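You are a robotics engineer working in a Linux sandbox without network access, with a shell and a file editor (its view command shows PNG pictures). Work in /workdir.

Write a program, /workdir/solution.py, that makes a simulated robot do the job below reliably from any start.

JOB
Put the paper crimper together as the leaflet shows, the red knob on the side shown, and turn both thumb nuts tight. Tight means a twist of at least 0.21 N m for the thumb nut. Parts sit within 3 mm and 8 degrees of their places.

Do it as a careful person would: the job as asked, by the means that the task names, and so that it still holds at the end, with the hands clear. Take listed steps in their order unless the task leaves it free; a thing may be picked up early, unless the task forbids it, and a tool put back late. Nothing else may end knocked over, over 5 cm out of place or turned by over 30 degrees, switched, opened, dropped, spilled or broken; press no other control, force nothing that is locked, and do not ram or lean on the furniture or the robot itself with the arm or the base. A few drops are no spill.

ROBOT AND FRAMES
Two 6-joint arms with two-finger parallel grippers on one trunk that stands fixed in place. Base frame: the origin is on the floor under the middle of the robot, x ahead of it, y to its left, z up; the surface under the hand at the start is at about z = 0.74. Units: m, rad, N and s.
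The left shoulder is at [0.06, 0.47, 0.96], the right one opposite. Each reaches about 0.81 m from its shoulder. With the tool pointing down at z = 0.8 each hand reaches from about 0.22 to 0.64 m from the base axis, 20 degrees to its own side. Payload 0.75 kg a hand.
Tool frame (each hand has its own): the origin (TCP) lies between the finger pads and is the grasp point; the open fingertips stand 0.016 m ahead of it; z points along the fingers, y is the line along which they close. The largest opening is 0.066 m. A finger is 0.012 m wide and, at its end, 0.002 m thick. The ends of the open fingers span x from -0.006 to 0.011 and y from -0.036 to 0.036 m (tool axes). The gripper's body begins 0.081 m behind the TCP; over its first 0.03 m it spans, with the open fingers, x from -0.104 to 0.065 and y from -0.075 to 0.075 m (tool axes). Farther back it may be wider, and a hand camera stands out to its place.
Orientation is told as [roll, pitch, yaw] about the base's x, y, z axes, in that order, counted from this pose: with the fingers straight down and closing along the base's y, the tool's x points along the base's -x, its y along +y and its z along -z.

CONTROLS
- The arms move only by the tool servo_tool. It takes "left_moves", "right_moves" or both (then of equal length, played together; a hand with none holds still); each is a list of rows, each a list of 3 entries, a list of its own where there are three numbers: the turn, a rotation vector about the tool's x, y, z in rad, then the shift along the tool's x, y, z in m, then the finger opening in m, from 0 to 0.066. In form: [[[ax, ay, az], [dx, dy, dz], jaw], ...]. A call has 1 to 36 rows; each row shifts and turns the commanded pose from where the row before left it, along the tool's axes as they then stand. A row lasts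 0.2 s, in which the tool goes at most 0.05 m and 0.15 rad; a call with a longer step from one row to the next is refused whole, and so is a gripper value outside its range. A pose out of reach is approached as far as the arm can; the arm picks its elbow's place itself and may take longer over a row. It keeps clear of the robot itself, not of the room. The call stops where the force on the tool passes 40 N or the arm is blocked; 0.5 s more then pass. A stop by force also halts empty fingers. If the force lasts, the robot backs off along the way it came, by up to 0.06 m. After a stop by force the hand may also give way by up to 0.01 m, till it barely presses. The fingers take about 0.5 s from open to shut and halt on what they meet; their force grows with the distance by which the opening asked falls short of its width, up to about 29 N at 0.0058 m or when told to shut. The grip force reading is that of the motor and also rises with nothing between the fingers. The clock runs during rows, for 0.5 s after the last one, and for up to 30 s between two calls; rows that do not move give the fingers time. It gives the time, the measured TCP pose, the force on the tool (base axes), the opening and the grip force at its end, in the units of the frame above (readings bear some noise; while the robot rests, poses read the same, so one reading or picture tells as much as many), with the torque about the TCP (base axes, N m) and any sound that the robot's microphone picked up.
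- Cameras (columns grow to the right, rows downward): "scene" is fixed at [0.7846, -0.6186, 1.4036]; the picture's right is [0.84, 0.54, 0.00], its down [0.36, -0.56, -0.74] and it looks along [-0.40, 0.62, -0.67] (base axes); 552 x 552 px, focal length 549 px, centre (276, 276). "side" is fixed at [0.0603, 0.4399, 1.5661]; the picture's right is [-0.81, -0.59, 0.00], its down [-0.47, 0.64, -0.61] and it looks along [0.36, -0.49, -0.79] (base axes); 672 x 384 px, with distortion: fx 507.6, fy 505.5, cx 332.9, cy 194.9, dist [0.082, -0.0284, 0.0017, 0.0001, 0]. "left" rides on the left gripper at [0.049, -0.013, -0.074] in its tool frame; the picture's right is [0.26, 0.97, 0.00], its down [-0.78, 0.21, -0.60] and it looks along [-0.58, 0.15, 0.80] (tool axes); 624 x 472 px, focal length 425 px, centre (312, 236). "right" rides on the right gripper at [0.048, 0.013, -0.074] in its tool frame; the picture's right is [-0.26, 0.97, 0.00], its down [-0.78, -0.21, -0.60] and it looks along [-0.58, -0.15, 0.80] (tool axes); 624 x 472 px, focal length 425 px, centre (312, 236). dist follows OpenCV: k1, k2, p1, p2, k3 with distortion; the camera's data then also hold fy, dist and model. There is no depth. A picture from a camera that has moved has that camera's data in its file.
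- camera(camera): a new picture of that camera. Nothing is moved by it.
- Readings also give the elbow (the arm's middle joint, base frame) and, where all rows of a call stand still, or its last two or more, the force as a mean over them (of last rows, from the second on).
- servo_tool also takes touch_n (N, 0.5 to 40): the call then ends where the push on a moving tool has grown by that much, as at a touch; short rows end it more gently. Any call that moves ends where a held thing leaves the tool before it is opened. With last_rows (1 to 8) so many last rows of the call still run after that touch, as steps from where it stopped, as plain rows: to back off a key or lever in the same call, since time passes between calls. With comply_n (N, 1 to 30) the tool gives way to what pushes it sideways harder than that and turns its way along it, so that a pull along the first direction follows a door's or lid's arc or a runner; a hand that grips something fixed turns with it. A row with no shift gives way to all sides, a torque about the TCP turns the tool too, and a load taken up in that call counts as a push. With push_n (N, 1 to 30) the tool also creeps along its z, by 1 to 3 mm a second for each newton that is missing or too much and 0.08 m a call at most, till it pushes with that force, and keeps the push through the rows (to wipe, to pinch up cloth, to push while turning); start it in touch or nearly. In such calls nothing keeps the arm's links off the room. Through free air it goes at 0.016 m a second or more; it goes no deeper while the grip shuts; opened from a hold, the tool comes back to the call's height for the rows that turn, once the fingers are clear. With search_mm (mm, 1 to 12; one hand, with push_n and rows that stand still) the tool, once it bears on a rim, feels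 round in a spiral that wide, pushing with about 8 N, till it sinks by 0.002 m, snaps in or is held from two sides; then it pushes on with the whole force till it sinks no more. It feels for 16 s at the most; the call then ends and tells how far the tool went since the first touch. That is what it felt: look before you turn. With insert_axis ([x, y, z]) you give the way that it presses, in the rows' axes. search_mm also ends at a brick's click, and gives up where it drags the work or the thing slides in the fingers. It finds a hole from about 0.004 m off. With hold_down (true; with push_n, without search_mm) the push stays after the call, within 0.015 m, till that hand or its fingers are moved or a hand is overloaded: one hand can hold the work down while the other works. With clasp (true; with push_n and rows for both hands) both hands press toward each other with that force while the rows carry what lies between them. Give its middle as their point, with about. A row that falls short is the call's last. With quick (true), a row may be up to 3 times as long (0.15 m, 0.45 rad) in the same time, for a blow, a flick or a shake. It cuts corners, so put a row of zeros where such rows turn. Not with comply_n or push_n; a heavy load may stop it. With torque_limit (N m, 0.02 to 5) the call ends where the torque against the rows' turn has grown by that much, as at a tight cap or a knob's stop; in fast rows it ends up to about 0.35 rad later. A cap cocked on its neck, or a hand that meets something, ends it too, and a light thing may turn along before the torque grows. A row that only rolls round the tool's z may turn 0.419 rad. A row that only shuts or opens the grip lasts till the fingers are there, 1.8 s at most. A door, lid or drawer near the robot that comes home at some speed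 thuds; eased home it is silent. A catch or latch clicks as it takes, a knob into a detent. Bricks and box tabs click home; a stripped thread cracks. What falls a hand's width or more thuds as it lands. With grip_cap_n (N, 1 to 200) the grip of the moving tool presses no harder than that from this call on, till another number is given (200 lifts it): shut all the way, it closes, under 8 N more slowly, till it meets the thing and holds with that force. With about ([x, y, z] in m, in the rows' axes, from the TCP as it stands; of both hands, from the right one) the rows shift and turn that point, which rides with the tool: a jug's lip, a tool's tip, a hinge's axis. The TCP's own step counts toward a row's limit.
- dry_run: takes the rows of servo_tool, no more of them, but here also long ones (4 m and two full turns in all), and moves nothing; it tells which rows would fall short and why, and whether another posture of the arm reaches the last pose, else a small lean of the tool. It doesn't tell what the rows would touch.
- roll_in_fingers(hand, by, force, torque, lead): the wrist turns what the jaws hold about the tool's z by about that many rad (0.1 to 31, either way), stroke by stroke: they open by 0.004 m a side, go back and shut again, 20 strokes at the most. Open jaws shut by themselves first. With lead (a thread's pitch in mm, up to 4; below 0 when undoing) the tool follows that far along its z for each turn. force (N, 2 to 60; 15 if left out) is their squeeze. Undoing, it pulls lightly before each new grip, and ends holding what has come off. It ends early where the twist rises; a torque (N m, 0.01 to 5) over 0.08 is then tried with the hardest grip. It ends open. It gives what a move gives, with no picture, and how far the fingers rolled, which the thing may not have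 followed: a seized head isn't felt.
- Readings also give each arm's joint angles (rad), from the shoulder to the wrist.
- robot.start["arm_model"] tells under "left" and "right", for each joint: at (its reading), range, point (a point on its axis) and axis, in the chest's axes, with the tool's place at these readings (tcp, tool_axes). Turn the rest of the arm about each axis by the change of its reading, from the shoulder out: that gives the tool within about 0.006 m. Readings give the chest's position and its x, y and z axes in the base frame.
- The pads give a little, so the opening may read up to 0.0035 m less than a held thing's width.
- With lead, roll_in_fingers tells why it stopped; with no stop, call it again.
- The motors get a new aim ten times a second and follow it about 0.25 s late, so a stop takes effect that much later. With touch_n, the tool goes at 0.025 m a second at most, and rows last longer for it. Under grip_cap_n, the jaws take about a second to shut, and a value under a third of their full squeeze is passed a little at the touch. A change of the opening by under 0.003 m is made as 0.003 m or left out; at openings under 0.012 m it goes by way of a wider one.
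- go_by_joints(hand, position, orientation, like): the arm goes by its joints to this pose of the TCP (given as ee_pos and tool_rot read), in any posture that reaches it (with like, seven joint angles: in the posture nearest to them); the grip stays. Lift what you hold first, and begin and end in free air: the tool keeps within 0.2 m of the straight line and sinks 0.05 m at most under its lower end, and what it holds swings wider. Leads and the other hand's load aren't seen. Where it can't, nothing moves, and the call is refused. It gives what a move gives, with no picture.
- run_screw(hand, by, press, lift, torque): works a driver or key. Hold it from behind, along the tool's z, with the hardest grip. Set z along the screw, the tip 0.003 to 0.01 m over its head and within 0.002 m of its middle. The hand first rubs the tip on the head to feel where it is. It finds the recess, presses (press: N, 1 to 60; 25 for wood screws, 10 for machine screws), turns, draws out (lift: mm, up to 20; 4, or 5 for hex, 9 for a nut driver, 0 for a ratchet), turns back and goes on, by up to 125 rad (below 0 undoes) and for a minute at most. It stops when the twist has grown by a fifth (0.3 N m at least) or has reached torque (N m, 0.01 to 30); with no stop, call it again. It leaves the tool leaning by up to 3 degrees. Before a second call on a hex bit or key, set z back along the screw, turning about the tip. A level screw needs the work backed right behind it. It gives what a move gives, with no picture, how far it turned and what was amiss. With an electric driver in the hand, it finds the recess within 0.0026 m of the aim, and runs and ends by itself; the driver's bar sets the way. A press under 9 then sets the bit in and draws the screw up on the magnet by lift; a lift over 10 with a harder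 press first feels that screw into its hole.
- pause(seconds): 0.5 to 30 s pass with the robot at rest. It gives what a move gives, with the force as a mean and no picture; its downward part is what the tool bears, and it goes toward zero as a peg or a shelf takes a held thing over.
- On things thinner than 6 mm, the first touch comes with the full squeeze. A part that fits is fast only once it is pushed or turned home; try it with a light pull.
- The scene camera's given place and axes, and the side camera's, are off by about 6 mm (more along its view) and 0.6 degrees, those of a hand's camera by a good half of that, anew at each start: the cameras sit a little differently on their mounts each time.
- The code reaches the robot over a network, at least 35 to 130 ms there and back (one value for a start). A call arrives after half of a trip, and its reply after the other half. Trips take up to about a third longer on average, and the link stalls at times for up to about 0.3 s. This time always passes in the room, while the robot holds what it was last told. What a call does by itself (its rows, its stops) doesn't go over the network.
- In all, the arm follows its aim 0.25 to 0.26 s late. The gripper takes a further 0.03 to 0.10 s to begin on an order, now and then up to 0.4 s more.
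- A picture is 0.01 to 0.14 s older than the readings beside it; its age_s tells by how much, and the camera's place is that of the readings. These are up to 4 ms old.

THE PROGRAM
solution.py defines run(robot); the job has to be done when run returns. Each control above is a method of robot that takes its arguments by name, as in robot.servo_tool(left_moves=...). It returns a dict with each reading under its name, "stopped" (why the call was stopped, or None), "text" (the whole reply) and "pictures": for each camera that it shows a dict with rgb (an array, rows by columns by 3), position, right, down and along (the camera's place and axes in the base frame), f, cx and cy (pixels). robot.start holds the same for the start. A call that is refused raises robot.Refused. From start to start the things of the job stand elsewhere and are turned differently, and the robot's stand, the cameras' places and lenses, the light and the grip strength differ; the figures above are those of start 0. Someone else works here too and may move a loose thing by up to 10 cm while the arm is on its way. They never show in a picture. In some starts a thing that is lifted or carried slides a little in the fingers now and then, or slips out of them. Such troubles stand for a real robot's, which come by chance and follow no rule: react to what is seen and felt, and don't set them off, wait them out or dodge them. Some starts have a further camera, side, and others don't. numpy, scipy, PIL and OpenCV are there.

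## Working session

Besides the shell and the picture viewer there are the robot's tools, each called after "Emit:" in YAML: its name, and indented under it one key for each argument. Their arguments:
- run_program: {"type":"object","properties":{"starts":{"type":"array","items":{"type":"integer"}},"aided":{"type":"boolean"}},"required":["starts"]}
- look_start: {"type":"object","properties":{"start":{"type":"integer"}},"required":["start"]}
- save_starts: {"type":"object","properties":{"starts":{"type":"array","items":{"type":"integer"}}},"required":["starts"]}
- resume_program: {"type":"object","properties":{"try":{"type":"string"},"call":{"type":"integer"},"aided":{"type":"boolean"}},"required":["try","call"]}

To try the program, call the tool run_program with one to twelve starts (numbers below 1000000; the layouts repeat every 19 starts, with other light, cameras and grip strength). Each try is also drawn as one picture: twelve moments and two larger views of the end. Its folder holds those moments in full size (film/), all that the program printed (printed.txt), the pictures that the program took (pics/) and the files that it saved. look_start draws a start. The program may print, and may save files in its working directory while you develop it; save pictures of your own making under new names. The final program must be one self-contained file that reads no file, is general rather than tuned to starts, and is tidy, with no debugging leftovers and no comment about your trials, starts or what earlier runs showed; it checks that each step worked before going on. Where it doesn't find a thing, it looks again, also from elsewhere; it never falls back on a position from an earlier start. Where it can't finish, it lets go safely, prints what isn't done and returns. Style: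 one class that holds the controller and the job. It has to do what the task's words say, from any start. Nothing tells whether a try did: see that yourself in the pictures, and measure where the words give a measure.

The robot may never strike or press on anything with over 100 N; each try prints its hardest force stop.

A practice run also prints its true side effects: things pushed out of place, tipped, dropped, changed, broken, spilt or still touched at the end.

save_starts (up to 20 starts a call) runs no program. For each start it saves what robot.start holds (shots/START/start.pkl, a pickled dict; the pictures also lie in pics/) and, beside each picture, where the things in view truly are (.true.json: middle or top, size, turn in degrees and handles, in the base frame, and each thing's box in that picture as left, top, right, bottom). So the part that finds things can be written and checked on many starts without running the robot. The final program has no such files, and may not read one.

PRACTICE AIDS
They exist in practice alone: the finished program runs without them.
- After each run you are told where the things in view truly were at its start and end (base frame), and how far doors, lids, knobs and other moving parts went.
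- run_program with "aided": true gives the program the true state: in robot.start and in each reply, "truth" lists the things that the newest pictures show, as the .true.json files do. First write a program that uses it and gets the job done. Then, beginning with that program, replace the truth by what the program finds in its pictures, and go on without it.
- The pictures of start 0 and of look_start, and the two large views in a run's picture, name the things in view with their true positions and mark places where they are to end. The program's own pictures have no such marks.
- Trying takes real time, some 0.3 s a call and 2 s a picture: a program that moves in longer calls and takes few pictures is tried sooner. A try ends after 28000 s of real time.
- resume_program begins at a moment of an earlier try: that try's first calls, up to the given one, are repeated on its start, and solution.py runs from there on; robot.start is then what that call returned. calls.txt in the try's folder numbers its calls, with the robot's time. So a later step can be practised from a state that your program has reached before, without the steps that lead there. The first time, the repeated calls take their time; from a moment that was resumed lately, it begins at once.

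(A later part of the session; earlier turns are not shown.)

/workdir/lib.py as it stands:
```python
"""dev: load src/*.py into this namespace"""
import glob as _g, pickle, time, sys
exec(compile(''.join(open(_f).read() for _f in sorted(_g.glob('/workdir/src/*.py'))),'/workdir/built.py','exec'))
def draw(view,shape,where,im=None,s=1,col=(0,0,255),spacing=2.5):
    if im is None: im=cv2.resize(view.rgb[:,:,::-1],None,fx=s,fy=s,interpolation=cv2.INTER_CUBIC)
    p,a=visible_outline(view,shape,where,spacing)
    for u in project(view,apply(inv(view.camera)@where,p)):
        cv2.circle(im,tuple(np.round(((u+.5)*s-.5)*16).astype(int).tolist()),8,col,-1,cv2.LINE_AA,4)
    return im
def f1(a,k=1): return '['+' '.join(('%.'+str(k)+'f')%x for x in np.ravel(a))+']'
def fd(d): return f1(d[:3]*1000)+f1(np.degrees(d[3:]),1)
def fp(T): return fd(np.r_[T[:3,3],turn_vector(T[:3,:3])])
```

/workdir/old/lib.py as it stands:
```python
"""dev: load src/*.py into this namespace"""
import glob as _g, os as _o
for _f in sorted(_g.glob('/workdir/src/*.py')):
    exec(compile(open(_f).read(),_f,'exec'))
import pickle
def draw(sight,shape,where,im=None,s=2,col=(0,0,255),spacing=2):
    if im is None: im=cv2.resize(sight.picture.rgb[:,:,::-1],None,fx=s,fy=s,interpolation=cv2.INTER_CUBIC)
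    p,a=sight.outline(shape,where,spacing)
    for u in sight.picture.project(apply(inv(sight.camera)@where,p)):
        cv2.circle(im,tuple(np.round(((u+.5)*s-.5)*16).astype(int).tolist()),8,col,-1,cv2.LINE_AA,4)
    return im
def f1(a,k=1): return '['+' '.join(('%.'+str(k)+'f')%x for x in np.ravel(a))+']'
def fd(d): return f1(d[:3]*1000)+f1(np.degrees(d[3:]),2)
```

View /workdir/runs/049_start206/film.png

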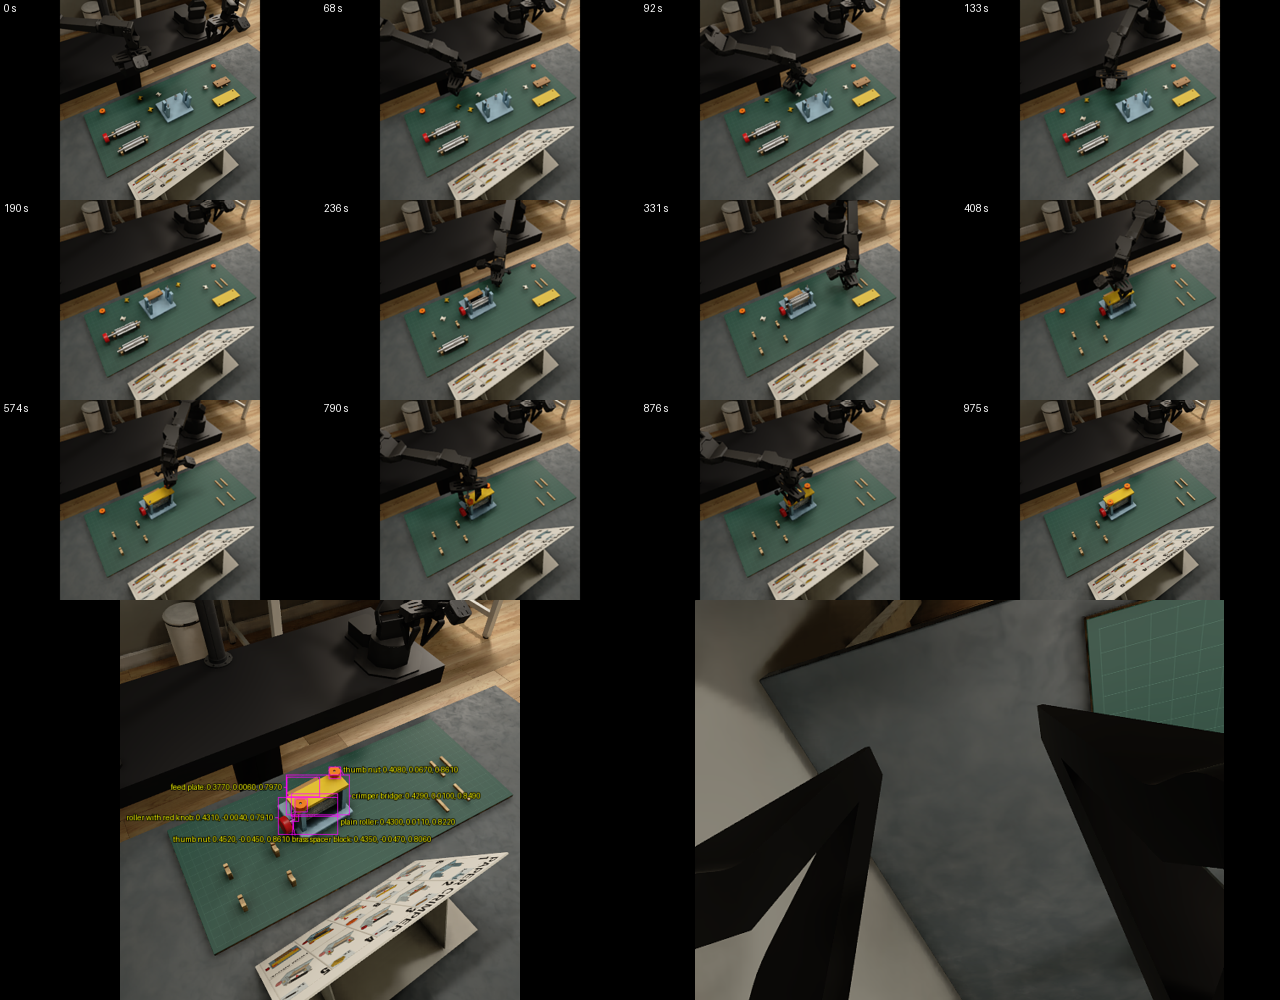

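View /workdir/runs/049_start200/film.png

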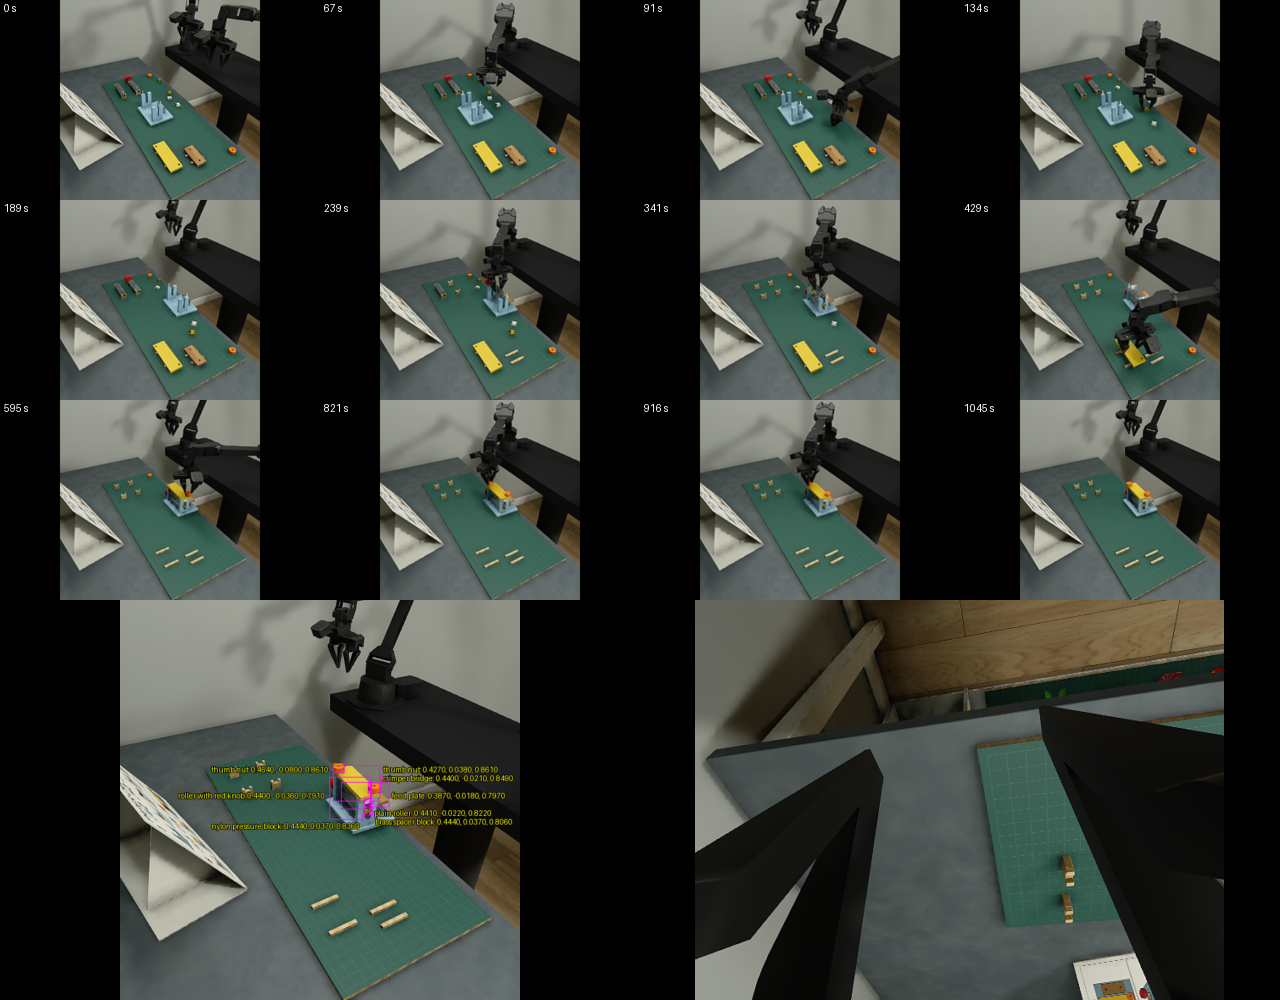

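```bash
cd /workdir; ls runs/049_start206 runs/049_start206/film; ls runs/049_start206/pics | tail -8
```

```text
runs/049_start206:
calls.txt
film
film.png
pics
printed.txt
solution.py

runs/049_start206/film:
00_0s.png
01_68s.png
02_92s.png
03_133s.png
04_190s.png
05_236s.png
06_331s.png
07_408s.png
08_574s.png
09_790s.png
10_876s.png
11_975s.png
658_right.json
658_right.png
659_right.json
659_right.png
671_right.json
671_right.png
674_right.json
674_right.png
```

```bash
cd /workdir; cat src/90_job.py
```

```text
    # The job

    def gaze(self, arm, place, aside, height):
        """Takes a picture of a place from a height above it."""
        way = turn(8 * aside * Z) @ unit((place - arm.shoulder) * [1, 1, 0])
        tool = pose(place + height * (Z - 0.72 * way), turn(np.arctan2(way[1], way[0]) * Z) @ DOWN)
        self.travel(arm, self.within_reach(arm, tool))
        return self.snap(arm)

    def study(self, part):
        """Looks at a part from close by, each time from another side, and forgets its place if it is not there."""
        arm = min(self.arms.values(), key=lambda arm: length(part.pose[:3, 3] - arm.shoulder))
        self.make_way(arm)
        arm.jaw, part.studied = OPEN, part.studied + 1
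        view = self.gaze(arm, part.pose[:3, 3], 0.06 * (part.studied % 3 - 1), 0.13)
        if not self.relocate(part, self.tint(self.orient(view)), widely=True):
            part.pose = None

    def sweep(self, arm, aside=0.0):
        """Takes pictures from a hand's stations, or from a little aside of them, and of the frame if it is known."""
        self.make_way(arm)
        self.park(arm)
        views = []
        for x, y, z, yaw, pitch in STATIONS:
            rotation = turn((yaw * DEG + 5 * aside) * arm.side * Z) @ turn(pitch * DEG * Y) @ DOWN
            self.glide(arm, self.within_reach(arm, pose((x + aside, (y - aside) * arm.side, z), rotation)), speed=0.2)
            views.append(self.snap(arm))
        return views + ([self.gaze(arm, self.frame()[:3, 3], aside, 0.21)] if self.errors.any() else [])

    def survey(self):
        """Calibrates both hands and maps the mat, the frame, the parts and the cradles."""
        views = []
        for arm in self.arms.values():
            self.jump(arm, pose(HOME * [1, arm.side, 1], DOWN))
            arm.parked = True
        for arm in self.arms.values():
            own = self.sweep(arm)
            self.calibrate_camera(arm, own)
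            if not self.find_frame(own) and not self.find_frame(self.sweep(arm, 0.05)):
                raise RuntimeError("the frame is not to be seen")
            views += own
        self.map_mat(views)
        self.spot_parts(views, 0.6)
        self.spot_cradles(views, 0.3)

    def hunt(self, part):
        """Looks for a part whose place is not known, with either hand and from more and more stations."""
        for (aside, shown), side in product(((0, 0.6), (0.05, 0.45), (-0.03, 0.3)), (1, -1)):
            if part.pose is None:
                self.spot_parts(self.sweep(self.arms[side * part.arm.side], aside), shown)
        if part.pose is None:
            raise RuntimeError(f"the {part.sort.name} is not to be seen")

    def check_frame(self, view):
        """Sights the frame, allowing if need be that it has slid; notes and says whether it was found."""
        for shift, angle in ((0.3 * MM, 0.003), (8 * MM, 0.08)):
            self.place_frame(self.frame(), shift, angle)
            self.frame_lost = self.sight_frame(view) is None
            if not self.frame_lost:
                break
        return not self.frame_lost

    def hunt_frame(self):
        for aside, arm in product((0, 0.05), self.arms.values()):
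            if self.frame_lost:
                self.place_frame(self.frame(), 0.05, 0.3)
                self.frame_lost = not self.find_frame(self.sweep(arm, aside))
        if self.frame_lost:
            raise RuntimeError("the frame is not to be seen")

    def work_spot(self):
        """The frame's nearest pose on the mat at which each hand stands upright over its own stud."""
        def cost(spot):
            overhang = -self.inside_mat(apply(spot, box(*FRAME.bounds.T))).min()
            return (8 * max(self.stretch(spot) - 0.56, 0) + 20 * max(overhang - 0.022, 0)
                    + length((spot - self.frame())[:3, 3]))

        places = product(np.arange(0.3, 0.6, 0.005), np.arange(-0.1, 0.1, 0.005), [MAT_TOP + FEET])
        return min(map(pose, places), key=cost)

    def stretch(self, where):
        """How far the farther stud is from its hand's shoulder, with the frame at a pose."""
        return max(length((apply(where, part.seat[:3, 3]) - part.arm.shoulder)[:2]) for part in self.parts[-2:])

    def draw_frame(self):
        """Draws the frame toward the work spot by one of its towers, for choice by the one that has farther to go."""
        def cost(pair):
            tools = ends @ pair[1].tool
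            return self.strain(pair[0], tools).sum() - 30 * length((tools[1] - tools[0])[:3, 3])

        ends = np.array([self.frame(), self.spot])
        for arm, grip in sorted(product(self.arms.values(), STAND.grips), key=cost):
            above, opening = grip.tool @ pose(-0.08 * Z), min(grip.width + 0.02, OPEN)
            if (all(self.reaches(arm, tool) for tool in (*ends @ grip.tool, *ends @ above))
                    and self.room(hand_solids(self.frame() @ grip.tool, opening), self.things()) > 4 * MM):
                break
        else:
            raise RuntimeError("no hand reaches the frame")
        self.make_way(arm)
        arm.jaw = OPEN
        self.travel(arm, self.frame() @ above)
        if not self.check_frame(self.snap(arm)):
            return
        arm.jaw = opening
        self.settle(arm, self.frame() @ above, 1.5 * MM, tries=2)
        self.glide(arm, self.frame() @ grip.tool)
        self.settle(arm, self.frame() @ grip.tool, 1.5 * MM, tries=3)
        self.set_jaw(arm, 0)
        if abs(arm.opening - grip.width) < 3 * MM:
            self.haul(arm)
        self.relax(arm)
        self.let_go(arm, opening, 0.08)
        self.set_jaw(arm, OPEN)
        self.check_frame(self.snap(arm))

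    def haul(self, arm):
        """Slides the gripped tower to its place at the work spot, aiming past it by as much as friction holds back.

        The frame may turn between the fingers, which a later haul by its other tower undoes.
        """
        hold = inv(self.frame()) @ self.tool(arm)
        self.glide(arm, self.spot @ hold, speed=0.04)
        for _ in range(3):
            if length(difference(self.tool(arm), self.spot @ hold)[:2]) > 7 * MM:
                goal = arm.aim + 0.7 * (self.joints(arm, self.spot @ hold) - arm.q)
                self.drive(arm, np.linspace(arm.aim, goal, 5)[1:])
        self.place_frame(self.tool(arm) @ inv(hold), 7 * MM, 0.12)

    def awkward(self, part):
        """Whether a loose part is in the frame's way, or is a block that lies tipped or far from its hand."""
        skin = apply(part.pose, part.sort.shape.skin)
        if not part.sort.spare_grips:
            return clearance(self.frame_way()[:-1], skin).min() < 0.01
        far = length((part.pose[:3, 3] - part.arm.shoulder)[:2]) > 0.58
        return clearance(self.frame_way(), skin).min() < 0.018 or far or abs(part.pose[2, 2]) < np.cos(14 * DEG)

    def shift(self, part):
        """Moves a part to a berth with whichever hand does it more easily; if neither can, has a closer look at it."""
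        choice = part.sort.grips + part.sort.spare_grips
        plans = [self.plan(arm, part, self.berths(arm, part), choice) for arm in self.arms.values()]
        plan = min(filter(None, plans), key=lambda plan: plan.cost + 0.1 * (plan.arm is not part.arm), default=None)
        if plan is None:
            self.study(part)
        elif self.take(plan.arm, part, self.berths(plan.arm, part), choice):
            self.put_down(plan.arm)

    def frame_is_handy(self):
        yaw = difference(self.frame(), self.spot)[5]
        return not self.frame_lost and self.stretch(self.frame()) < self.stretch(self.spot) + 0.014 and abs(yaw) < 0.2

    def clear_way(self):
        """Moves the awkward parts to berths, the nearest first."""
        waiting = [part for part in self.parts if not part.seated]
        for _ in range(4):
            for part in sorted(waiting, key=lambda part: np.inf if part.pose is None else part.pose[0, 3]):
                self.hunt(part)
                if self.awkward(part):
                    self.shift(part)

    def bring_frame(self):
        """Unless the frame stands within easy reach, clears its way and draws it to the work spot."""
        for _ in range(7):
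            self.hunt_frame()
            if self.frame_is_handy():
                return
            self.clear_way()
            self.draw_frame()
        if not self.frame_is_handy():
            raise RuntimeError("the frame does not come within reach")

    def install(self, part):
        """Brings a part to its seat, starting anew wherever a step fails."""
        for attempt in range(8):
            self.bring_frame()
            self.hunt(part)
            goals = [lifted(self.frame() @ part.seat, part.sort.drop)]
            plan = self.plan(part.arm, part, goals, part.sort.grips)
            if plan is None or (attempt < 3 and part.sort.spare_grips and plan.cost > 0.3):
                self.shift(part)
            elif (plan := self.take(part.arm, part, goals, part.sort.grips)) and self.insert(part, plan.twin):
                return
        raise RuntimeError(f"the {part.sort.name} does not go into its place")

    def tighten(self, part, top):
        """Screws a nut down until it is tight, well below the top of its thread."""
        for _ in range(5):
            self.bring_frame()
            part.tight = self.screw_down(part) and part.seat[2, 3] < top - THREAD / 2
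            if part.tight:
                return
        raise RuntimeError("a thumb nut does not screw down tight")

    def assemble(self):
        self.survey()
        self.spot = self.work_spot()
        nuts, top = self.parts[-2:], self.parts[-1].seat[2, 3]
        self.clear_way()
        for part in self.parts:
            self.install(part)
            if part.sort is NUT:
                self.tighten(part, top)
        for nut in nuts:
            self.tighten(nut, top)

    def withdraw(self):
        """Puts down whatever a hand still holds and takes both hands clear."""
        for arm in self.arms.values():
            if arm.held:
                self.put_down(arm)
            if not arm.parked and arm.jaw == 0:
                self.let_go(arm, OPEN, 0.05)
            self.park(arm)

    def run(self):
        for step in (self.assemble, self.withdraw):
            try:
                step()
            except (RuntimeError, ValueError, cv2.error, self.robot.Refused) as trouble:
                print(f"Stopped: {trouble}")
        undone = [f"{part.sort.name} not in place" for part in self.parts if not part.seated]
        undone += [f"{part.arm.name} thumb nut not tight" for part in self.parts[-2:] if not part.tight]
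        print("Not done: " + ", ".join(undone) if undone else "The crimper is put together and both nuts are tight.")


def run(robot):
    CrimperAssembly(robot).run()
```

```bash
cd /workdir; cat src/80_plan.py; cat half.py; cat full.py; ls v | head -50; ls runs | sed 's/_.*//' | uniq | tr '\n' ' '
```

```text
    # Planning grips and ways

    def reaches(self, arm, tool, give=0.0):
        """Whether a tool pose is within the joints' range, or nearly, with the hand clear of the robot's trunk."""
        q = self.joints(arm, tool)
        hand = np.vstack([apply(where, shape.skin) for shape, where in hand_solids(tool, 0.04)])
        return np.abs(np.clip(q, *JOINT_RANGE) - q).max() <= give and (hand[:, ::2] > TRUNK_EDGE).any(axis=1).all()

    def room(self, solids, things):
        """The least gap between some solids and the things or the ground, which they may come nearer to."""
        return min(min([self.height(*one) + 3 * MM] + [gap(*one, *other) for other in things]) for one in solids)

    def strain(self, arm, tools):
        """What speaks against each of some tool poses: leaning, stretching and a camera that looks back."""
        lean = np.arccos(np.clip(-tools[:, 2, 2], -1, 1))
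        wrists = tools[:, :3, 3] - HAND_LENGTH * tools[:, :3, 2] - arm.shoulder
        stretch = np.linalg.norm(wrists, axis=1)
        cost = lean**2 + 30 * np.maximum(stretch - 0.555, 0) ** 2 + 0.02 * (tools[:, :3, 0] * wrists).sum(axis=1)
        return np.where((stretch < REACH - 0.004) & (lean < 50 * DEG), cost, np.inf)

    def easiest(self, arm, tools, opening, things, wanted, hover, extra=0):
        """The cost and the index of the best tool pose that the arm reaches with room for the hand."""
        costs, best = self.strain(arm, tools) + extra, (np.inf, None)
        for index in np.argsort(costs)[:40]:
            if costs[index] >= best[0]:
                break
            if all(self.reaches(arm, tools[index] @ pose(-back * Z)) for back in (0, hover)):
                room = self.room(hand_solids(tools[index], opening), things)
                cost = costs[index] + 60 * max(wanted - room, 0)
                if room > wanted - 5 * MM and cost < best[0]:
                    best = cost, index
        return best

    def endings(self, part, goals):
        """All the poses in which a part meets some goals, and the cost of being left tilted in each."""
        goals, twins = np.reshape(goals, (-1, 4, 4)), np.array(part.sort.twins)
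        return (goals[:, None] @ twins).reshape(-1, 4, 4), np.repeat(2.5 * (1 - goals[:, 2, 2]), len(twins))

    def plan(self, arm, part, goals, choice, stay=0.0):
        """The best of a choice of grips by which an arm can take a part and bring it to one of the goals.

        Stay is the price of turning the hand from where it is.
        """
        twins, things, best = np.array(part.sort.twins), self.things(but=part), Record(cost=np.inf)
        starts, (ends, tilts) = part.pose @ twins, self.endings(part, goals)
        bounds = [self.strain(arm, starts @ grip.tool).min() + grip.cost
                  + (self.strain(arm, ends @ grip.tool) + tilts).min(initial=np.inf) for grip in choice]
        for bound, grip in sorted(zip(bounds, choice), key=lambda pair: pair[0]):
            if bound >= best.cost:
                break
            tools = starts @ grip.tool
            turning = stay * np.linalg.norm(tools[:, :3, :3] - self.tool(arm)[:3, :3], axis=(1, 2))
            taking, start = self.easiest(arm, tools, grip.width + 8 * MM, things, 5 * MM, self.HOVER, turning)
            if start is None:
                continue
            leaving, end = self.easiest(arm, ends @ grip.tool, grip.width + 6 * MM, things, 3.5 * MM, 0.02, tilts)
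            if taking + leaving + grip.cost < best.cost:
                best = Record(cost=taking + leaving + grip.cost, arm=arm, grip=grip, start=starts[start], end=ends[end],
                              twin=twins[end % len(twins)], tool=tools[start])
        return best if best.cost < np.inf else None

    def frame_way(self):
        """The frame all along its way to the work spot, and the room that a hand needs beside the crimper there."""
        way = [self.frame()] + line(self.frame(), self.spot, 0.02, 0.1)
        return [(FRAME, where) for where in way] + [(YARD, self.spot)]

    def berths(self, arm, part):
        """Poses in which an arm may leave a part on the mat: handy for its own arm, or else to pass it on to that."""
        shape, chosen = part.sort.shape, []
        places = np.mgrid[0.25:0.7:0.015, -0.42:0.42:0.015, MAT_TOP + 0.01:1].reshape(3, -1).T
        own, other = (np.linalg.norm((places - one.shoulder)[:, :2], axis=1) for one in (part.arm, arm))
        room = np.minimum(self.inside_mat(places) + 0.012, clearance(self.things(but=part), places)) - shape.radius
        handy = (clearance(self.frame_way(), places) > shape.radius + 0.028) & (own < 0.56)
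        costs = np.maximum(other, 0.52) + np.maximum(own, 0.52) + 0.1 * own + 5 * np.maximum(0.025 - room, 0)
        if arm is part.arm:
            costs += np.where(handy, 0.3 * np.linalg.norm(places - self.spot[:3, 3], axis=1), np.inf)
        costs += np.where((room < 0.012) | (own < 0.28), np.inf, 0.04 * ~handy)
        while len(chosen) < 3 and costs.min() < np.inf:
            chosen.append(places[costs.argmin(), :2])
            costs[np.linalg.norm(places[:, :2] - chosen[-1], axis=1) < 0.025] = np.inf
        rotations = [turn(yaw * DEG * Z) @ turn(np.multiply(tilt, DEG))
                     for yaw in range(0, 360, 15) for tilt in part.sort.tilts]
        return [pose((*place, MAT_TOP + 1.5 * MM - (shape.corners @ rotation[2]).min()), rotation)
                for place in chosen for rotation in rotations]

    def within_reach(self, arm, tool):
        """A tool pose, drawn level toward the shoulder as far as the arm needs."""
        wrist = tool[:3, 3] - HAND_LENGTH * tool[:3, 2] - arm.shoulder
        excess = length(wrist[:2]) - np.sqrt((REACH - 0.006) ** 2 - wrist[2] ** 2)
        return pose(-max(excess, 0) * unit(wrist * [1, 1, 0])) @ tool

    def travel(self, arm, goal):
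        """Takes the hand and what it holds to a pose, no higher than it must to pass over everything."""
        if not arm.in_step:
            self.jump(arm, arm.told)
        start, things = self.tool(arm), self.things()
        for level in np.arange(0.82, 0.96, 0.015):
            first, last = (self.within_reach(arm, lifted(tool, max(level - tool[2, 3], 0))) for tool in (start, goal))
            a, b = self.joints(arm, first), self.joints(arm, last)
            across = np.linspace(a, b, int(max(np.abs(b - a).max() / 0.11, length((last - first)[:3, 3]) / 0.03)) + 2)
            if all(self.room(self.load(arm, self.tool(arm, q)), things) > 16 * MM for q in across):
                break
        up, down = ([self.joints(arm, tool) for tool in line(*ends, 0.02, 0.1)]
                    for ends in ((start, first), (last, goal)))
        return self.follow(arm, up + list(across[1:]) + down)

    def park(self, arm):
        if not arm.parked:
            self.travel(arm, pose(HOME * [1, arm.side, 1], DOWN))
            arm.jaw = OPEN
            self.jump(arm, pose(HOME * [1, arm.side, 1], DOWN))
            arm.parked = True

    def make_way(self, arm):
        self.park(self.arms[-arm.side])

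    def load(self, arm, tool):
        """The solids of a hand at a pose and of what it holds."""
        held = [(arm.held.part.sort.shape, tool @ arm.held.pose)] if arm.held else []
        return hand_solids(tool, max(arm.opening, arm.jaw)) + held
import sys; sys.path.insert(0,'/workdir')
from devrun import *
def run(robot):
    c=start(robot)
    c.survey(); c.spot=c.work_spot(); c.log('spot',f1(c.spot[:3,3]*1000)); c.clear_way(); c.bring_frame(); c.withdraw()
    for a in c.arms.values(): robot.camera(camera='scene')
import sys; sys.path.insert(0,'/workdir')
from devrun import *
def run(robot):
    start(robot).run()
col.pkl
o1.txt
o2.txt
scenes_a.png
scenes_b.png
002 003 004 005 006 007 008 009 010 011 012 013 014 015 016 017 018 019 020 021 022 023 024 025 026 027 028 029 030 031 032 033 034 035 036 037 038 039 040 041 042 043 044 045 046 047 048 049 
```

```bash
cd /workdir; ls runs/00[2-5]_*/ | head -40; ls pics | head -20; ls runs/002_*/pics | head -30; ls runs | grep -E '^04[4-6]'
```

```text
runs/002_start0/:
calls.txt
film
film.png
pics
printed.txt
solution.py

runs/003_start0/:
calls.txt
film
film.png
log.pkl
pics
printed.txt
solution.py

runs/004_start0/:
calls.txt
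film
film.png
log.pkl
pics
printed.txt
solution.py

runs/005_start0/:
calls.txt
film
film.png
pics
printed.txt
solution.py
000_left.json
000_left.png
000_right.json
000_right.png
000_scene.json
000_scene.png
000_side.json
000_side.png
002_right.json
002_right.png
044_start104
045_start104
045_start23
045_start29
045_start31
045_start33
045_start36
045_start98
046_start104
046_start115
046_start120
046_start124
046_start31
046_start36
046_start98
```

```bash
cd /workdir; cat src/40_parts.py; cat devrun.py
```

```text
# The crimper's frame has its origin on the mat under the rollers' axis, x away from the robot and y along
# the rollers. Every other part has its origin in its middle and lies, when in place, along those axes.

def frame_solid():
    pieces = [rounded_box((-80, 45), (-75, 75), (0, 14.2), 4.2)]
    for side in (1, -1):
        ys = side * 52, side * 64
        pieces.append(box((-6.35, 6.35), ys, (14.2, 34)))
        for half in (1, -1):
            cheek = half * 6.35, half * 26
            pieces += [box(cheek, ys, (14.2, 34)),
                       np.vstack([box(cheek, ys, (34, 91)), box((half * 8.35, half * 26), ys, (94,))])]
        pieces += [lathe([(2.9, 94), (2.9, 114.5), (0.8, 117)], -17 * side, 58 * side, 16),
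                   lathe([(7, 14.2), (7, 41.1)], -54, 30 * side),
                   lathe([(2.85, 41.1), (2.85, 49.3), (1.5, 51.1)], -54, 30 * side, 16)]
    return solid(pieces)


def plate_solid(x, y, z, hole_x, hole_y):
    rims = [(ring(3.6, face * z, side * hole_x, side * hole_y), face * Z) for side in (1, -1) for face in (1, -1)]
    return solid([box((-x, x), (-y, y), (-z, z))], rims)


def roller_solid(knob):
    profiles = [[(15.15, -45), (15.15, 45)], [(8, 45), (8, 51)], [(8, -45), (8, -51)], [(6, 51), (6, 72)],
                [(6, -51), (6, -86 if knob else -72)]]
    if knob:
        profiles.append([(19.6, -86), (21, -87.4), (21, -100.6), (19.6, -102)])
    return solid([lathe(profile)[:, [0, 2, 1]] for profile in profiles])


def block_solid(z):
    flanges = [box((-10.9, 10.9), (6.55 * side, 10.45 * side), (3.1 - z, z - 3.1)) for side in (1, -1)]
    return solid([box((-6, 6), (-6.55, 6.55), (-z, z))] + flanges)


def nut_solid():
    return solid([lathe([(14.1, -3.7), (14.1, 7.5)], sides=12), lathe([(7, -7.5), (7, -3.7)], sides=12)],
                 [(ring(3.2, 7.5 * face), face * Z) for face in (1, -1)])


def finger_pieces(side):
    waist = box((-19, 18.4), (4.8, 23.9), (-34,))
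    pieces = [np.vstack([box((-1.5, 8.5), (0, 1.55), (16,)), waist]),
              np.vstack([waist, box((-28, 29), (6, 26), (-48, -58)), box((-20, 20), (7, 26), (-72,))])]
    return [piece * [1, side, 1] for piece in pieces]


FRAME = frame_solid()
YARD = solid([box((-50, 50), (-125, 95), (0, 60))])
FINGERS = {side: solid(finger_pieces(side)) for side in (1, -1)}
PALM = solid([box((-24, 24), (-75, 75), (-98, -72)), box((20, 65), (-24, 24), (-90, -68)),
              box((-114, -35), (-27, 27), (-135, -94)), box((-38, 25), (-30, 30), (-220, -85))])
OPEN, MAT_TOP, TABLE_TOP, FEET = 0.066, 0.749, 0.74, 0.9 * MM
CRADLE = solid([box((-13, 13), (-5, 5), (-16, 6))] + [box((6.5 * s, 13 * s), (-5, 5), (6, 16)) for s in (1, -1)])


def hand_solids(tool, opening):
    return [(PALM, tool)] + [(FINGERS[side], tool @ pose(side * opening / 2 * Y)) for side in (1, -1)]


def sort_of(name, shape, colours, lies, yaws, slack, anchor=(0, 0, 0), **more):
    """A sort of thing. It may lie with any (tilt, clearance over the ground) at any yaw, give or take the slack.

    The anchor is the middle of its first colour. Twins are the turns that make no difference to it. Where it
    catches it is wiggled by so many mm along and across the rollers, and it is let go a drop above its seat.
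    Left at one of its tilts, it falls upright.
    """
    lies = [(turn(yaw * DEG * Z) @ turn(np.multiply(tilt, DEG)), height * MM) for tilt, height in lies for yaw in yaws]
    return Record(name=name, shape=shape, colours=colours, lies=lies, slack=slack, anchor=np.multiply(anchor, MM),
                  **{"wiggles": IN_SLOT, "drop": 0, "tilts": [FLAT], "spare_grips": [], **more})


def grips(axis, point, width, depth, leans, skews=(0,), pinch=3.5):
    """Tool poses in a part's axes that close along an axis, with the fingertips a depth past a point."""
    return [Record(width=width * MM, cost=10 * (skew_ * DEG) ** 2,
                   tool=pose(np.multiply(point, MM), turn(lean * DEG * axis) @ np.c_[np.cross(way, -Z), way, -Z])
                   @ turned(skew_ * DEG * X) @ pose(np.array([-pinch, 0, depth - 16]) * MM))
            for way in (axis, -axis) for lean in leans for skew_ in skews]


def turns(axis, count):
    return [turned(2 * np.pi * k / count * axis) for k in range(count)]


def roller_sort(name, knob, colours, lies, yaws, anchor):
    return sort_of(name, roller_solid(knob), colours, lies, yaws, spread(3, (2, 0, 3)), anchor,
                   grips=grips(X, (0, 0, 0), 30.3, 7, (0, -8, 8, -16, 16)),
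                   twins=[a @ b for a in turns(Y, 45) for b in turns(Z, 1 if knob else 2)])


def plate_sort(name, colour, x, *sizes):
    return sort_of(name, plate_solid(x, *sizes), [colour], [(FLAT, 6), (FLAT, 0)], range(0, 180, 10), spread(3, 4),
                   grips=grips(X, (0, 0, 0), 2 * x, 4, range(-20, 21, 5), (0, -5, 5, -10, 10)), twins=turns(Z, 2),
                   wiggles=ON_PIN)


def block_sort(name, colour, z):
    leans = range(-90, 90, 5)
    return sort_of(name, block_solid(z), [colour], [(FLAT, 0), ((0, 90, 0), 0), ((90, 0, 0), 0)], range(0, 180, 15),
                   spread(1.2, 6), grips=grips(Y, (0, 0, 0), 20.9, 1.5, leans), drop=5.5 * MM,
                   spare_grips=grips(X, (0, 8.5, 0), 21.8, 4, leans) + grips(X, (0, -8.5, 0), 21.8, 4, leans),
                   twins=[a @ b for a in turns(X, 2) for b in turns(Z, 2)],
                   tilts=[FLAT, (15, 0, 0), (-15, 0, 0), (0, 20, 0), (0, -20, 0)])


FLAT = (0, 0, 0)
IN_SLOT, ON_PIN = [(3, 0), (5, 1), (7, 2.5)], [(3, 1.5), (4.5, 3), (6.5, 4)]
STAND = sort_of("frame", FRAME, ["blue"], [(FLAT, 0)], range(0, 360, 12), spread(6, (3, 3, 5)), (-10, 0, 25),
                grips=[grip for y in (58, -58) for axis, x, width in ((X, 0, 52), (Y, -16, 12))
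                       for grip in grips(axis, (x, y, 50), width, 6, range(-40, 41, 4))])
REST = sort_of("cradle", CRADLE, ["wood"], [(FLAT, 0)], [0], spread(1.5, 1))
KNOB_ROLLER = roller_sort("knob roller", True, ["red", "pale"], [(FLAT, 7), ((-2.5, 0, 0), 0)], range(0, 360, 8),
                          (0, -94, 0))
PLAIN_ROLLER = roller_sort("plain roller", False, ["pale"], [(FLAT, 13), (FLAT, 0)], range(0, 180, 8), (0, 0, 0))
BRIDGE = plate_sort("bridge", "yellow", 26, 70, 4.5, -17, 58)
FEED_PLATE = plate_sort("feed plate", "wood", 20.9, 45, 4.8, 0, 30)
BRASS = block_sort("brass block", "yellow", 9.25)
NYLON = block_sort("nylon block", "pale", 7.8)
NUT = sort_of("thumb nut", nut_solid(), ["orange"], [(FLAT, 0)], [0], spread(1.5, (2, 2, 10)),
              grips=grips(Y, (0, 0, 0), 27.3, 0.5, (0, -10, 10, -20, 20)), twins=turns(Z, 12), wiggles=ON_PIN)

# The leaflet's steps: the sort of part, the side of the hand, the part's seat in the frame and the height at
# which it first meets a pin, a slot or a stud (mm).
LEAFLET = [(FEED_PLATE, 1, (-54, 0, 45.9), 55.9), (KNOB_ROLLER, -1, (0, 0, 40), 102),
           (BRASS, 1, (0, 58, 55.3), 103.3), (BRASS, -1, (0, -58, 55.3), 103.3), (PLAIN_ROLLER, -1, (0, 0, 70.6), 102),
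           (NYLON, 1, (0, 58, 84.4), 101.8), (NYLON, -1, (0, -58, 84.4), 101.8), (BRIDGE, 1, (0, 0, 98.5), 121.5),
           (NUT, 1, (-17, 58, 115.3), 124.5), (NUT, -1, (17, -58, 115.3), 124.5)]
THREAD = 5 * MM  # how far a nut screws down from there

# Where the left hand waits, and where it looks from: x, y, z, yaw and pitch. The right one is its mirror image.
HOME = np.array([0.24, 0.42, 1.0])
STATIONS = [(0.24, 0.34, 0.98, 0, 0), (0.24, 0.10, 0.98, 0, 0), (0.36, 0.17, 0.95, -40, -8), (0.42, 0.40, 0.97, -80, 0),
            (0.45, 0.24, 0.96, -100, 8)]


"""dev: logging + checkpoints around the controller"""
import sys,os; sys.path.insert(0,'/workdir')
import lib
from lib import *
from rec import Rec,load,unpack
SORTS={s.name:s for s in (KNOB_ROLLER,PLAIN_ROLLER,BRIDGE,FEED_PLATE,NUT,BRASS,NYLON)}
LOG=open('log.txt','w')
class Dev(CrimperAssembly):
    depth=0
    def log(s,*a):
        print('%4d %5.0f '%(s.robot.n+s.n0,s.robot.last.get('time_s',0))+' '*Dev.depth+' '.join(map(str,a)),file=LOG,flush=True)
    def save(s,name):
        d={k:v for k,v in s.__dict__.items() if k not in('robot',)}
        class P(pickle.Pickler):
            def persistent_id(_,o):
                if isinstance(o,Record) and getattr(o,'name',None) in SORTS and hasattr(o,'lies'): return o.name
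        with open('state_%d.pkl'%(s.robot.n+s.n0),'wb') as f: P(f).dump(d)
        s.log('CHECKPOINT',name)
    def restore(s,path):
        class U(pickle.Unpickler):
            def persistent_load(_,k): return SORTS[k]
        s.__dict__.update(U(open(path,'rb')).load()); s.n0=int(path.split('_')[-1][:-4])
        for a in s.arms.values():
            if not hasattr(a,'view'): a.view=make_view(unpack(load(os.path.dirname(path)+'/rec.pkl')[0][2])['pictures'][a.name])
        for p in s.parts: p.__dict__.setdefault('studied',0)
    def read(s,r):
        if r.get('stopped') or 'out of reach' in r.get('text','') or 'sound' in r.get('text','').lower():
            s.log('!!',r.get('stopped'),[l for l in r['text'].split('\n') if not l.startswith(('left_','right_','time_s','chest'))])
        return super().read(r)
def brief(x):
    if isinstance(x,Record):
        if hasattr(x,'match'): return 'm%.2f n%d %s'%(x.match,x.count,fd(x.twist))+(' f%.2f s%.2f'%(x.fill,x.shown) if hasattr(x,'fill') else '')
        if hasattr(x,'grip'): return 'plan c%.2f lean %.0f>%.0f at %s'%(x.cost,np.degrees(np.arccos(-x.tool[2,2])),np.degrees(np.arccos(-(x.end@x.grip.tool)[2,2])),f1(x.start[:3,3]*1000,0))
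        if hasattr(x,'sort'): return x.sort.name.split()[0]+'.'+x.arm.name[0]
        if hasattr(x,'shoulder'): return x.name[0]
        return ''
    if isinstance(x,np.ndarray) and x.shape==(4,4): return f1(x[:3,3]*1000,0)
    if isinstance(x,(bool,np.bool_,type(None),str,int)): return str(x)
    if isinstance(x,float): return '%.4f'%x
    return ''
def wrap(name,extra=None,enter=False):
    f=getattr(CrimperAssembly,name,None)
    if f is None: return
    def g(s,*a,**k):
        if enter: s.log('>'+name,*[brief(x) for x in a])
        Dev.depth+=1
        try: r=f(s,*a,**k)
        finally: Dev.depth-=1
        s.log(name,*[brief(x) for x in a],'->',brief(r),extra(s,*a) if extra else '')
        return r
    setattr(Dev,name,g)
err=lambda s,a,g,*_:fd(difference(s.tool(a),g))
for n in('travel','glide','settle','wiggle'): wrap(n,err)
for n in('plan','sight_frame','line_up','lower','let_go','close_in','hover','find_frame','wrench'): wrap(n)
wrap('check_seat'); wrap('orbit',lambda s,a,*_:'jaw %.1f T %.2f z %.1f'%(a.opening*1000,a.twist,(s.tool(a)[2,3]-MAT_TOP)*1000))
wrap('sight_nut',lambda s,p:'z %.1f frame %s'%(p.seat[2,3]*1000,f1(s.errors[18:]*[1000,1000,57.3])))
wrap('relocate',lambda s,p,*_:fp(p.pose) if p.pose is not None else '')
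wrap('inspect',lambda s,a,*_:fp(a.held.pose) if a.held else '')
wrap('set_jaw',lambda s,a,*_:'%.1f'%(a.opening*1000))
wrap('sweep'); wrap('study')
for n in('take','put_down','insert'): wrap(n,enter=True)
def check(name):
    f=getattr(Dev,name)
    def g(s,*a):
        s.save(name); return f(s,*a)
    setattr(Dev,name,g)
for n in('draw_frame','install','shift','tighten'): wrap(n,lambda s,*_:f1(s.errors[18:]*[1000,1000,57.3]),enter=True); check(n)
def rf(*a):
    r=_fit(*a); FITS.append(r); return r
FITS=[]
def tell(name):
    f=getattr(Dev,name)
    def g(s,*a,**k):
        FITS.clear(); r=f(s,*a,**k)
        if FITS: s.log('  fit',*[brief(x) for x in FITS[:2]])
        return r
    setattr(Dev,name,g)
for n in('check_seat','inspect'): tell(n)
_fit=lib.rated_fit; lib.rated_fit=rf
def start(robot,state=None):
    r=Rec(robot)
    if state:
        c=Dev.__new__(Dev); c.robot=r; c.restore(state); c.read(robot.start)
    else:
        Dev.n0=0; c=Dev(r)
    return c
wrap('haul',lambda s,a:'jaw %.1f grip %.0f frame %s'%(a.opening*1000,s.robot.last[a.name+'_grasp_force'] if a.name+'_grasp_force' in s.robot.last else -1,f1(s.errors[18:]*[1000,1000,57.3])))
```

```bash
cd /workdir; sed -n '1,3p' runs/049_start200/calls.txt | cut -c1-160; awk 'NR>=85 && NR<=125' runs/049_start200/calls.txt | cut -c1-70; cp solution.py bak/final_049.py; rm -rf bak/src_049; cp -r src bak/src_049
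cat > solution.py <<'E'
def run(robot):
    r = robot.camera(camera='scene')
    print([t for t in r.get('truth', []) if 'frame' in str(t) or 'board' in str(t)])
E
```

```text
1 2.1 s go_by_joints
2 4.0 s go_by_joints
3 5.2 s servo_tool
85 141.4 s servo_tool
86 142.2 s go_by_joints
87 146.4 s servo_tool
88 146.4 s camera
89 148.4 s servo_tool
90 148.5 s camera
91 149.8 s servo_tool
92 150.8 s servo_tool
93 151.9 s servo_tool
94 152.0 s camera
95 154.5 s servo_tool
96 154.6 s camera
97 156.1 s servo_tool
98 156.8 s servo_tool
99 157.8 s servo_tool
100 159.2 s servo_tool
101 160.1 s servo_tool
102 160.2 s camera
103 164.4 s servo_tool
104 165.2 s go_by_joints
105 169.4 s servo_tool
106 169.5 s camera
107 170.8 s servo_tool
108 172.8 s servo_tool
109 173.8 s servo_tool
110 178.1 s servo_tool
111 179.5 s servo_tool
112 180.9 s servo_tool
113 181.6 s servo_tool
114 182.6 s servo_tool
115 184.3 s servo_tool
116 185.3 s servo_tool
117 185.3 s camera
118 189.3 s servo_tool
119 190.1 s go_by_joints
120 194.1 s servo_tool
121 194.1 s camera
122 196.1 s servo_tool
123 196.2 s camera
124 197.6 s servo_tool
125 199.1 s servo_tool
```

Emit:
resume_program:
  try: "049_start200"
  call: 121
  aided: true

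```text
start 200: the program ran to its end; ended at 194 s after 1 calls; force stops 0; side effects: none; picture: runs/050_start200/film.png
truly, at the start (base frame, m): roller with red knob middle [0.569, -0.3, 0.777], turned -90.0 degrees; plain roller middle [0.654, -0.285, 0.777], turned -90.0 degrees; brass spacer block middle [0.411, -0.143, 0.758], turned 61.0 degrees; nylon pressure block middle [0.437, -0.099, 0.757], turned -22.0 degrees; brass spacer block middle [0.393, -0.296, 0.758], turned -180.0 degrees; nylon pressure block middle [0.429, -0.026, 0.757], turned 72.0 degrees; crimper bridge middle [0.65, 0.235, 0.761], turned -90.0 degrees; feed plate middle [0.555, 0.285, 0.762], turned -90.0 degrees; thumb nut middle [0.406, 0.336, 0.756], turned 68.0 degrees; thumb nut middle [0.418, -0.383, 0.756], turned -51.0 degrees; crimper frame middle [0.568, -0.025, 0.808], turned -90.0 degrees; crimper project board middle [0.55, -0.025, 0.759], turned -90.0 degrees
truly, at the end (base frame, m): roller with red knob middle [0.569, -0.3, 0.777], turned -90.0 degrees; plain roller middle [0.654, -0.285, 0.777], turned -90.0 degrees; brass spacer block middle [0.488, 0.178, 0.758], turned 60.0 degrees; nylon pressure block middle [0.443, -0.227, 0.757], turned -61.0 degrees; brass spacer block middle [0.393, -0.296, 0.758], turned -180.0 degrees; nylon pressure block middle [0.444, 0.133, 0.757], turned 45.0 degrees; crimper bridge middle [0.65, 0.235, 0.761], turned -90.0 degrees; feed plate middle [0.555, 0.285, 0.762], turned -90.0 degrees; thumb nut middle [0.406, 0.336, 0.756], turned 68.0 degrees; thumb nut middle [0.418, -0.383, 0.756], turned -51.0 degrees; crimper project board middle [0.55, -0.025, 0.759], turned -90.0 degrees; crimper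 frame middle [0.424, -0.02, 0.808], turned -93.0 degrees
[{'name': 'crimper project board', 'centre': [0.55, -0.025, 0.759], 'size': [0.82, 0.34, 0.039], 'yaw': -90.0, 'tilt': 0, 'foot_top_z': [0.74, 0.779]}, {'name': 'crimper frame', 'centre': [0.424, -0.02, 0.808], 'size': [0.15, 0.125, 0.118], 'yaw': -93.0, 'tilt': 0, 'foot_top_z': [0.749, 0.867]}]
```

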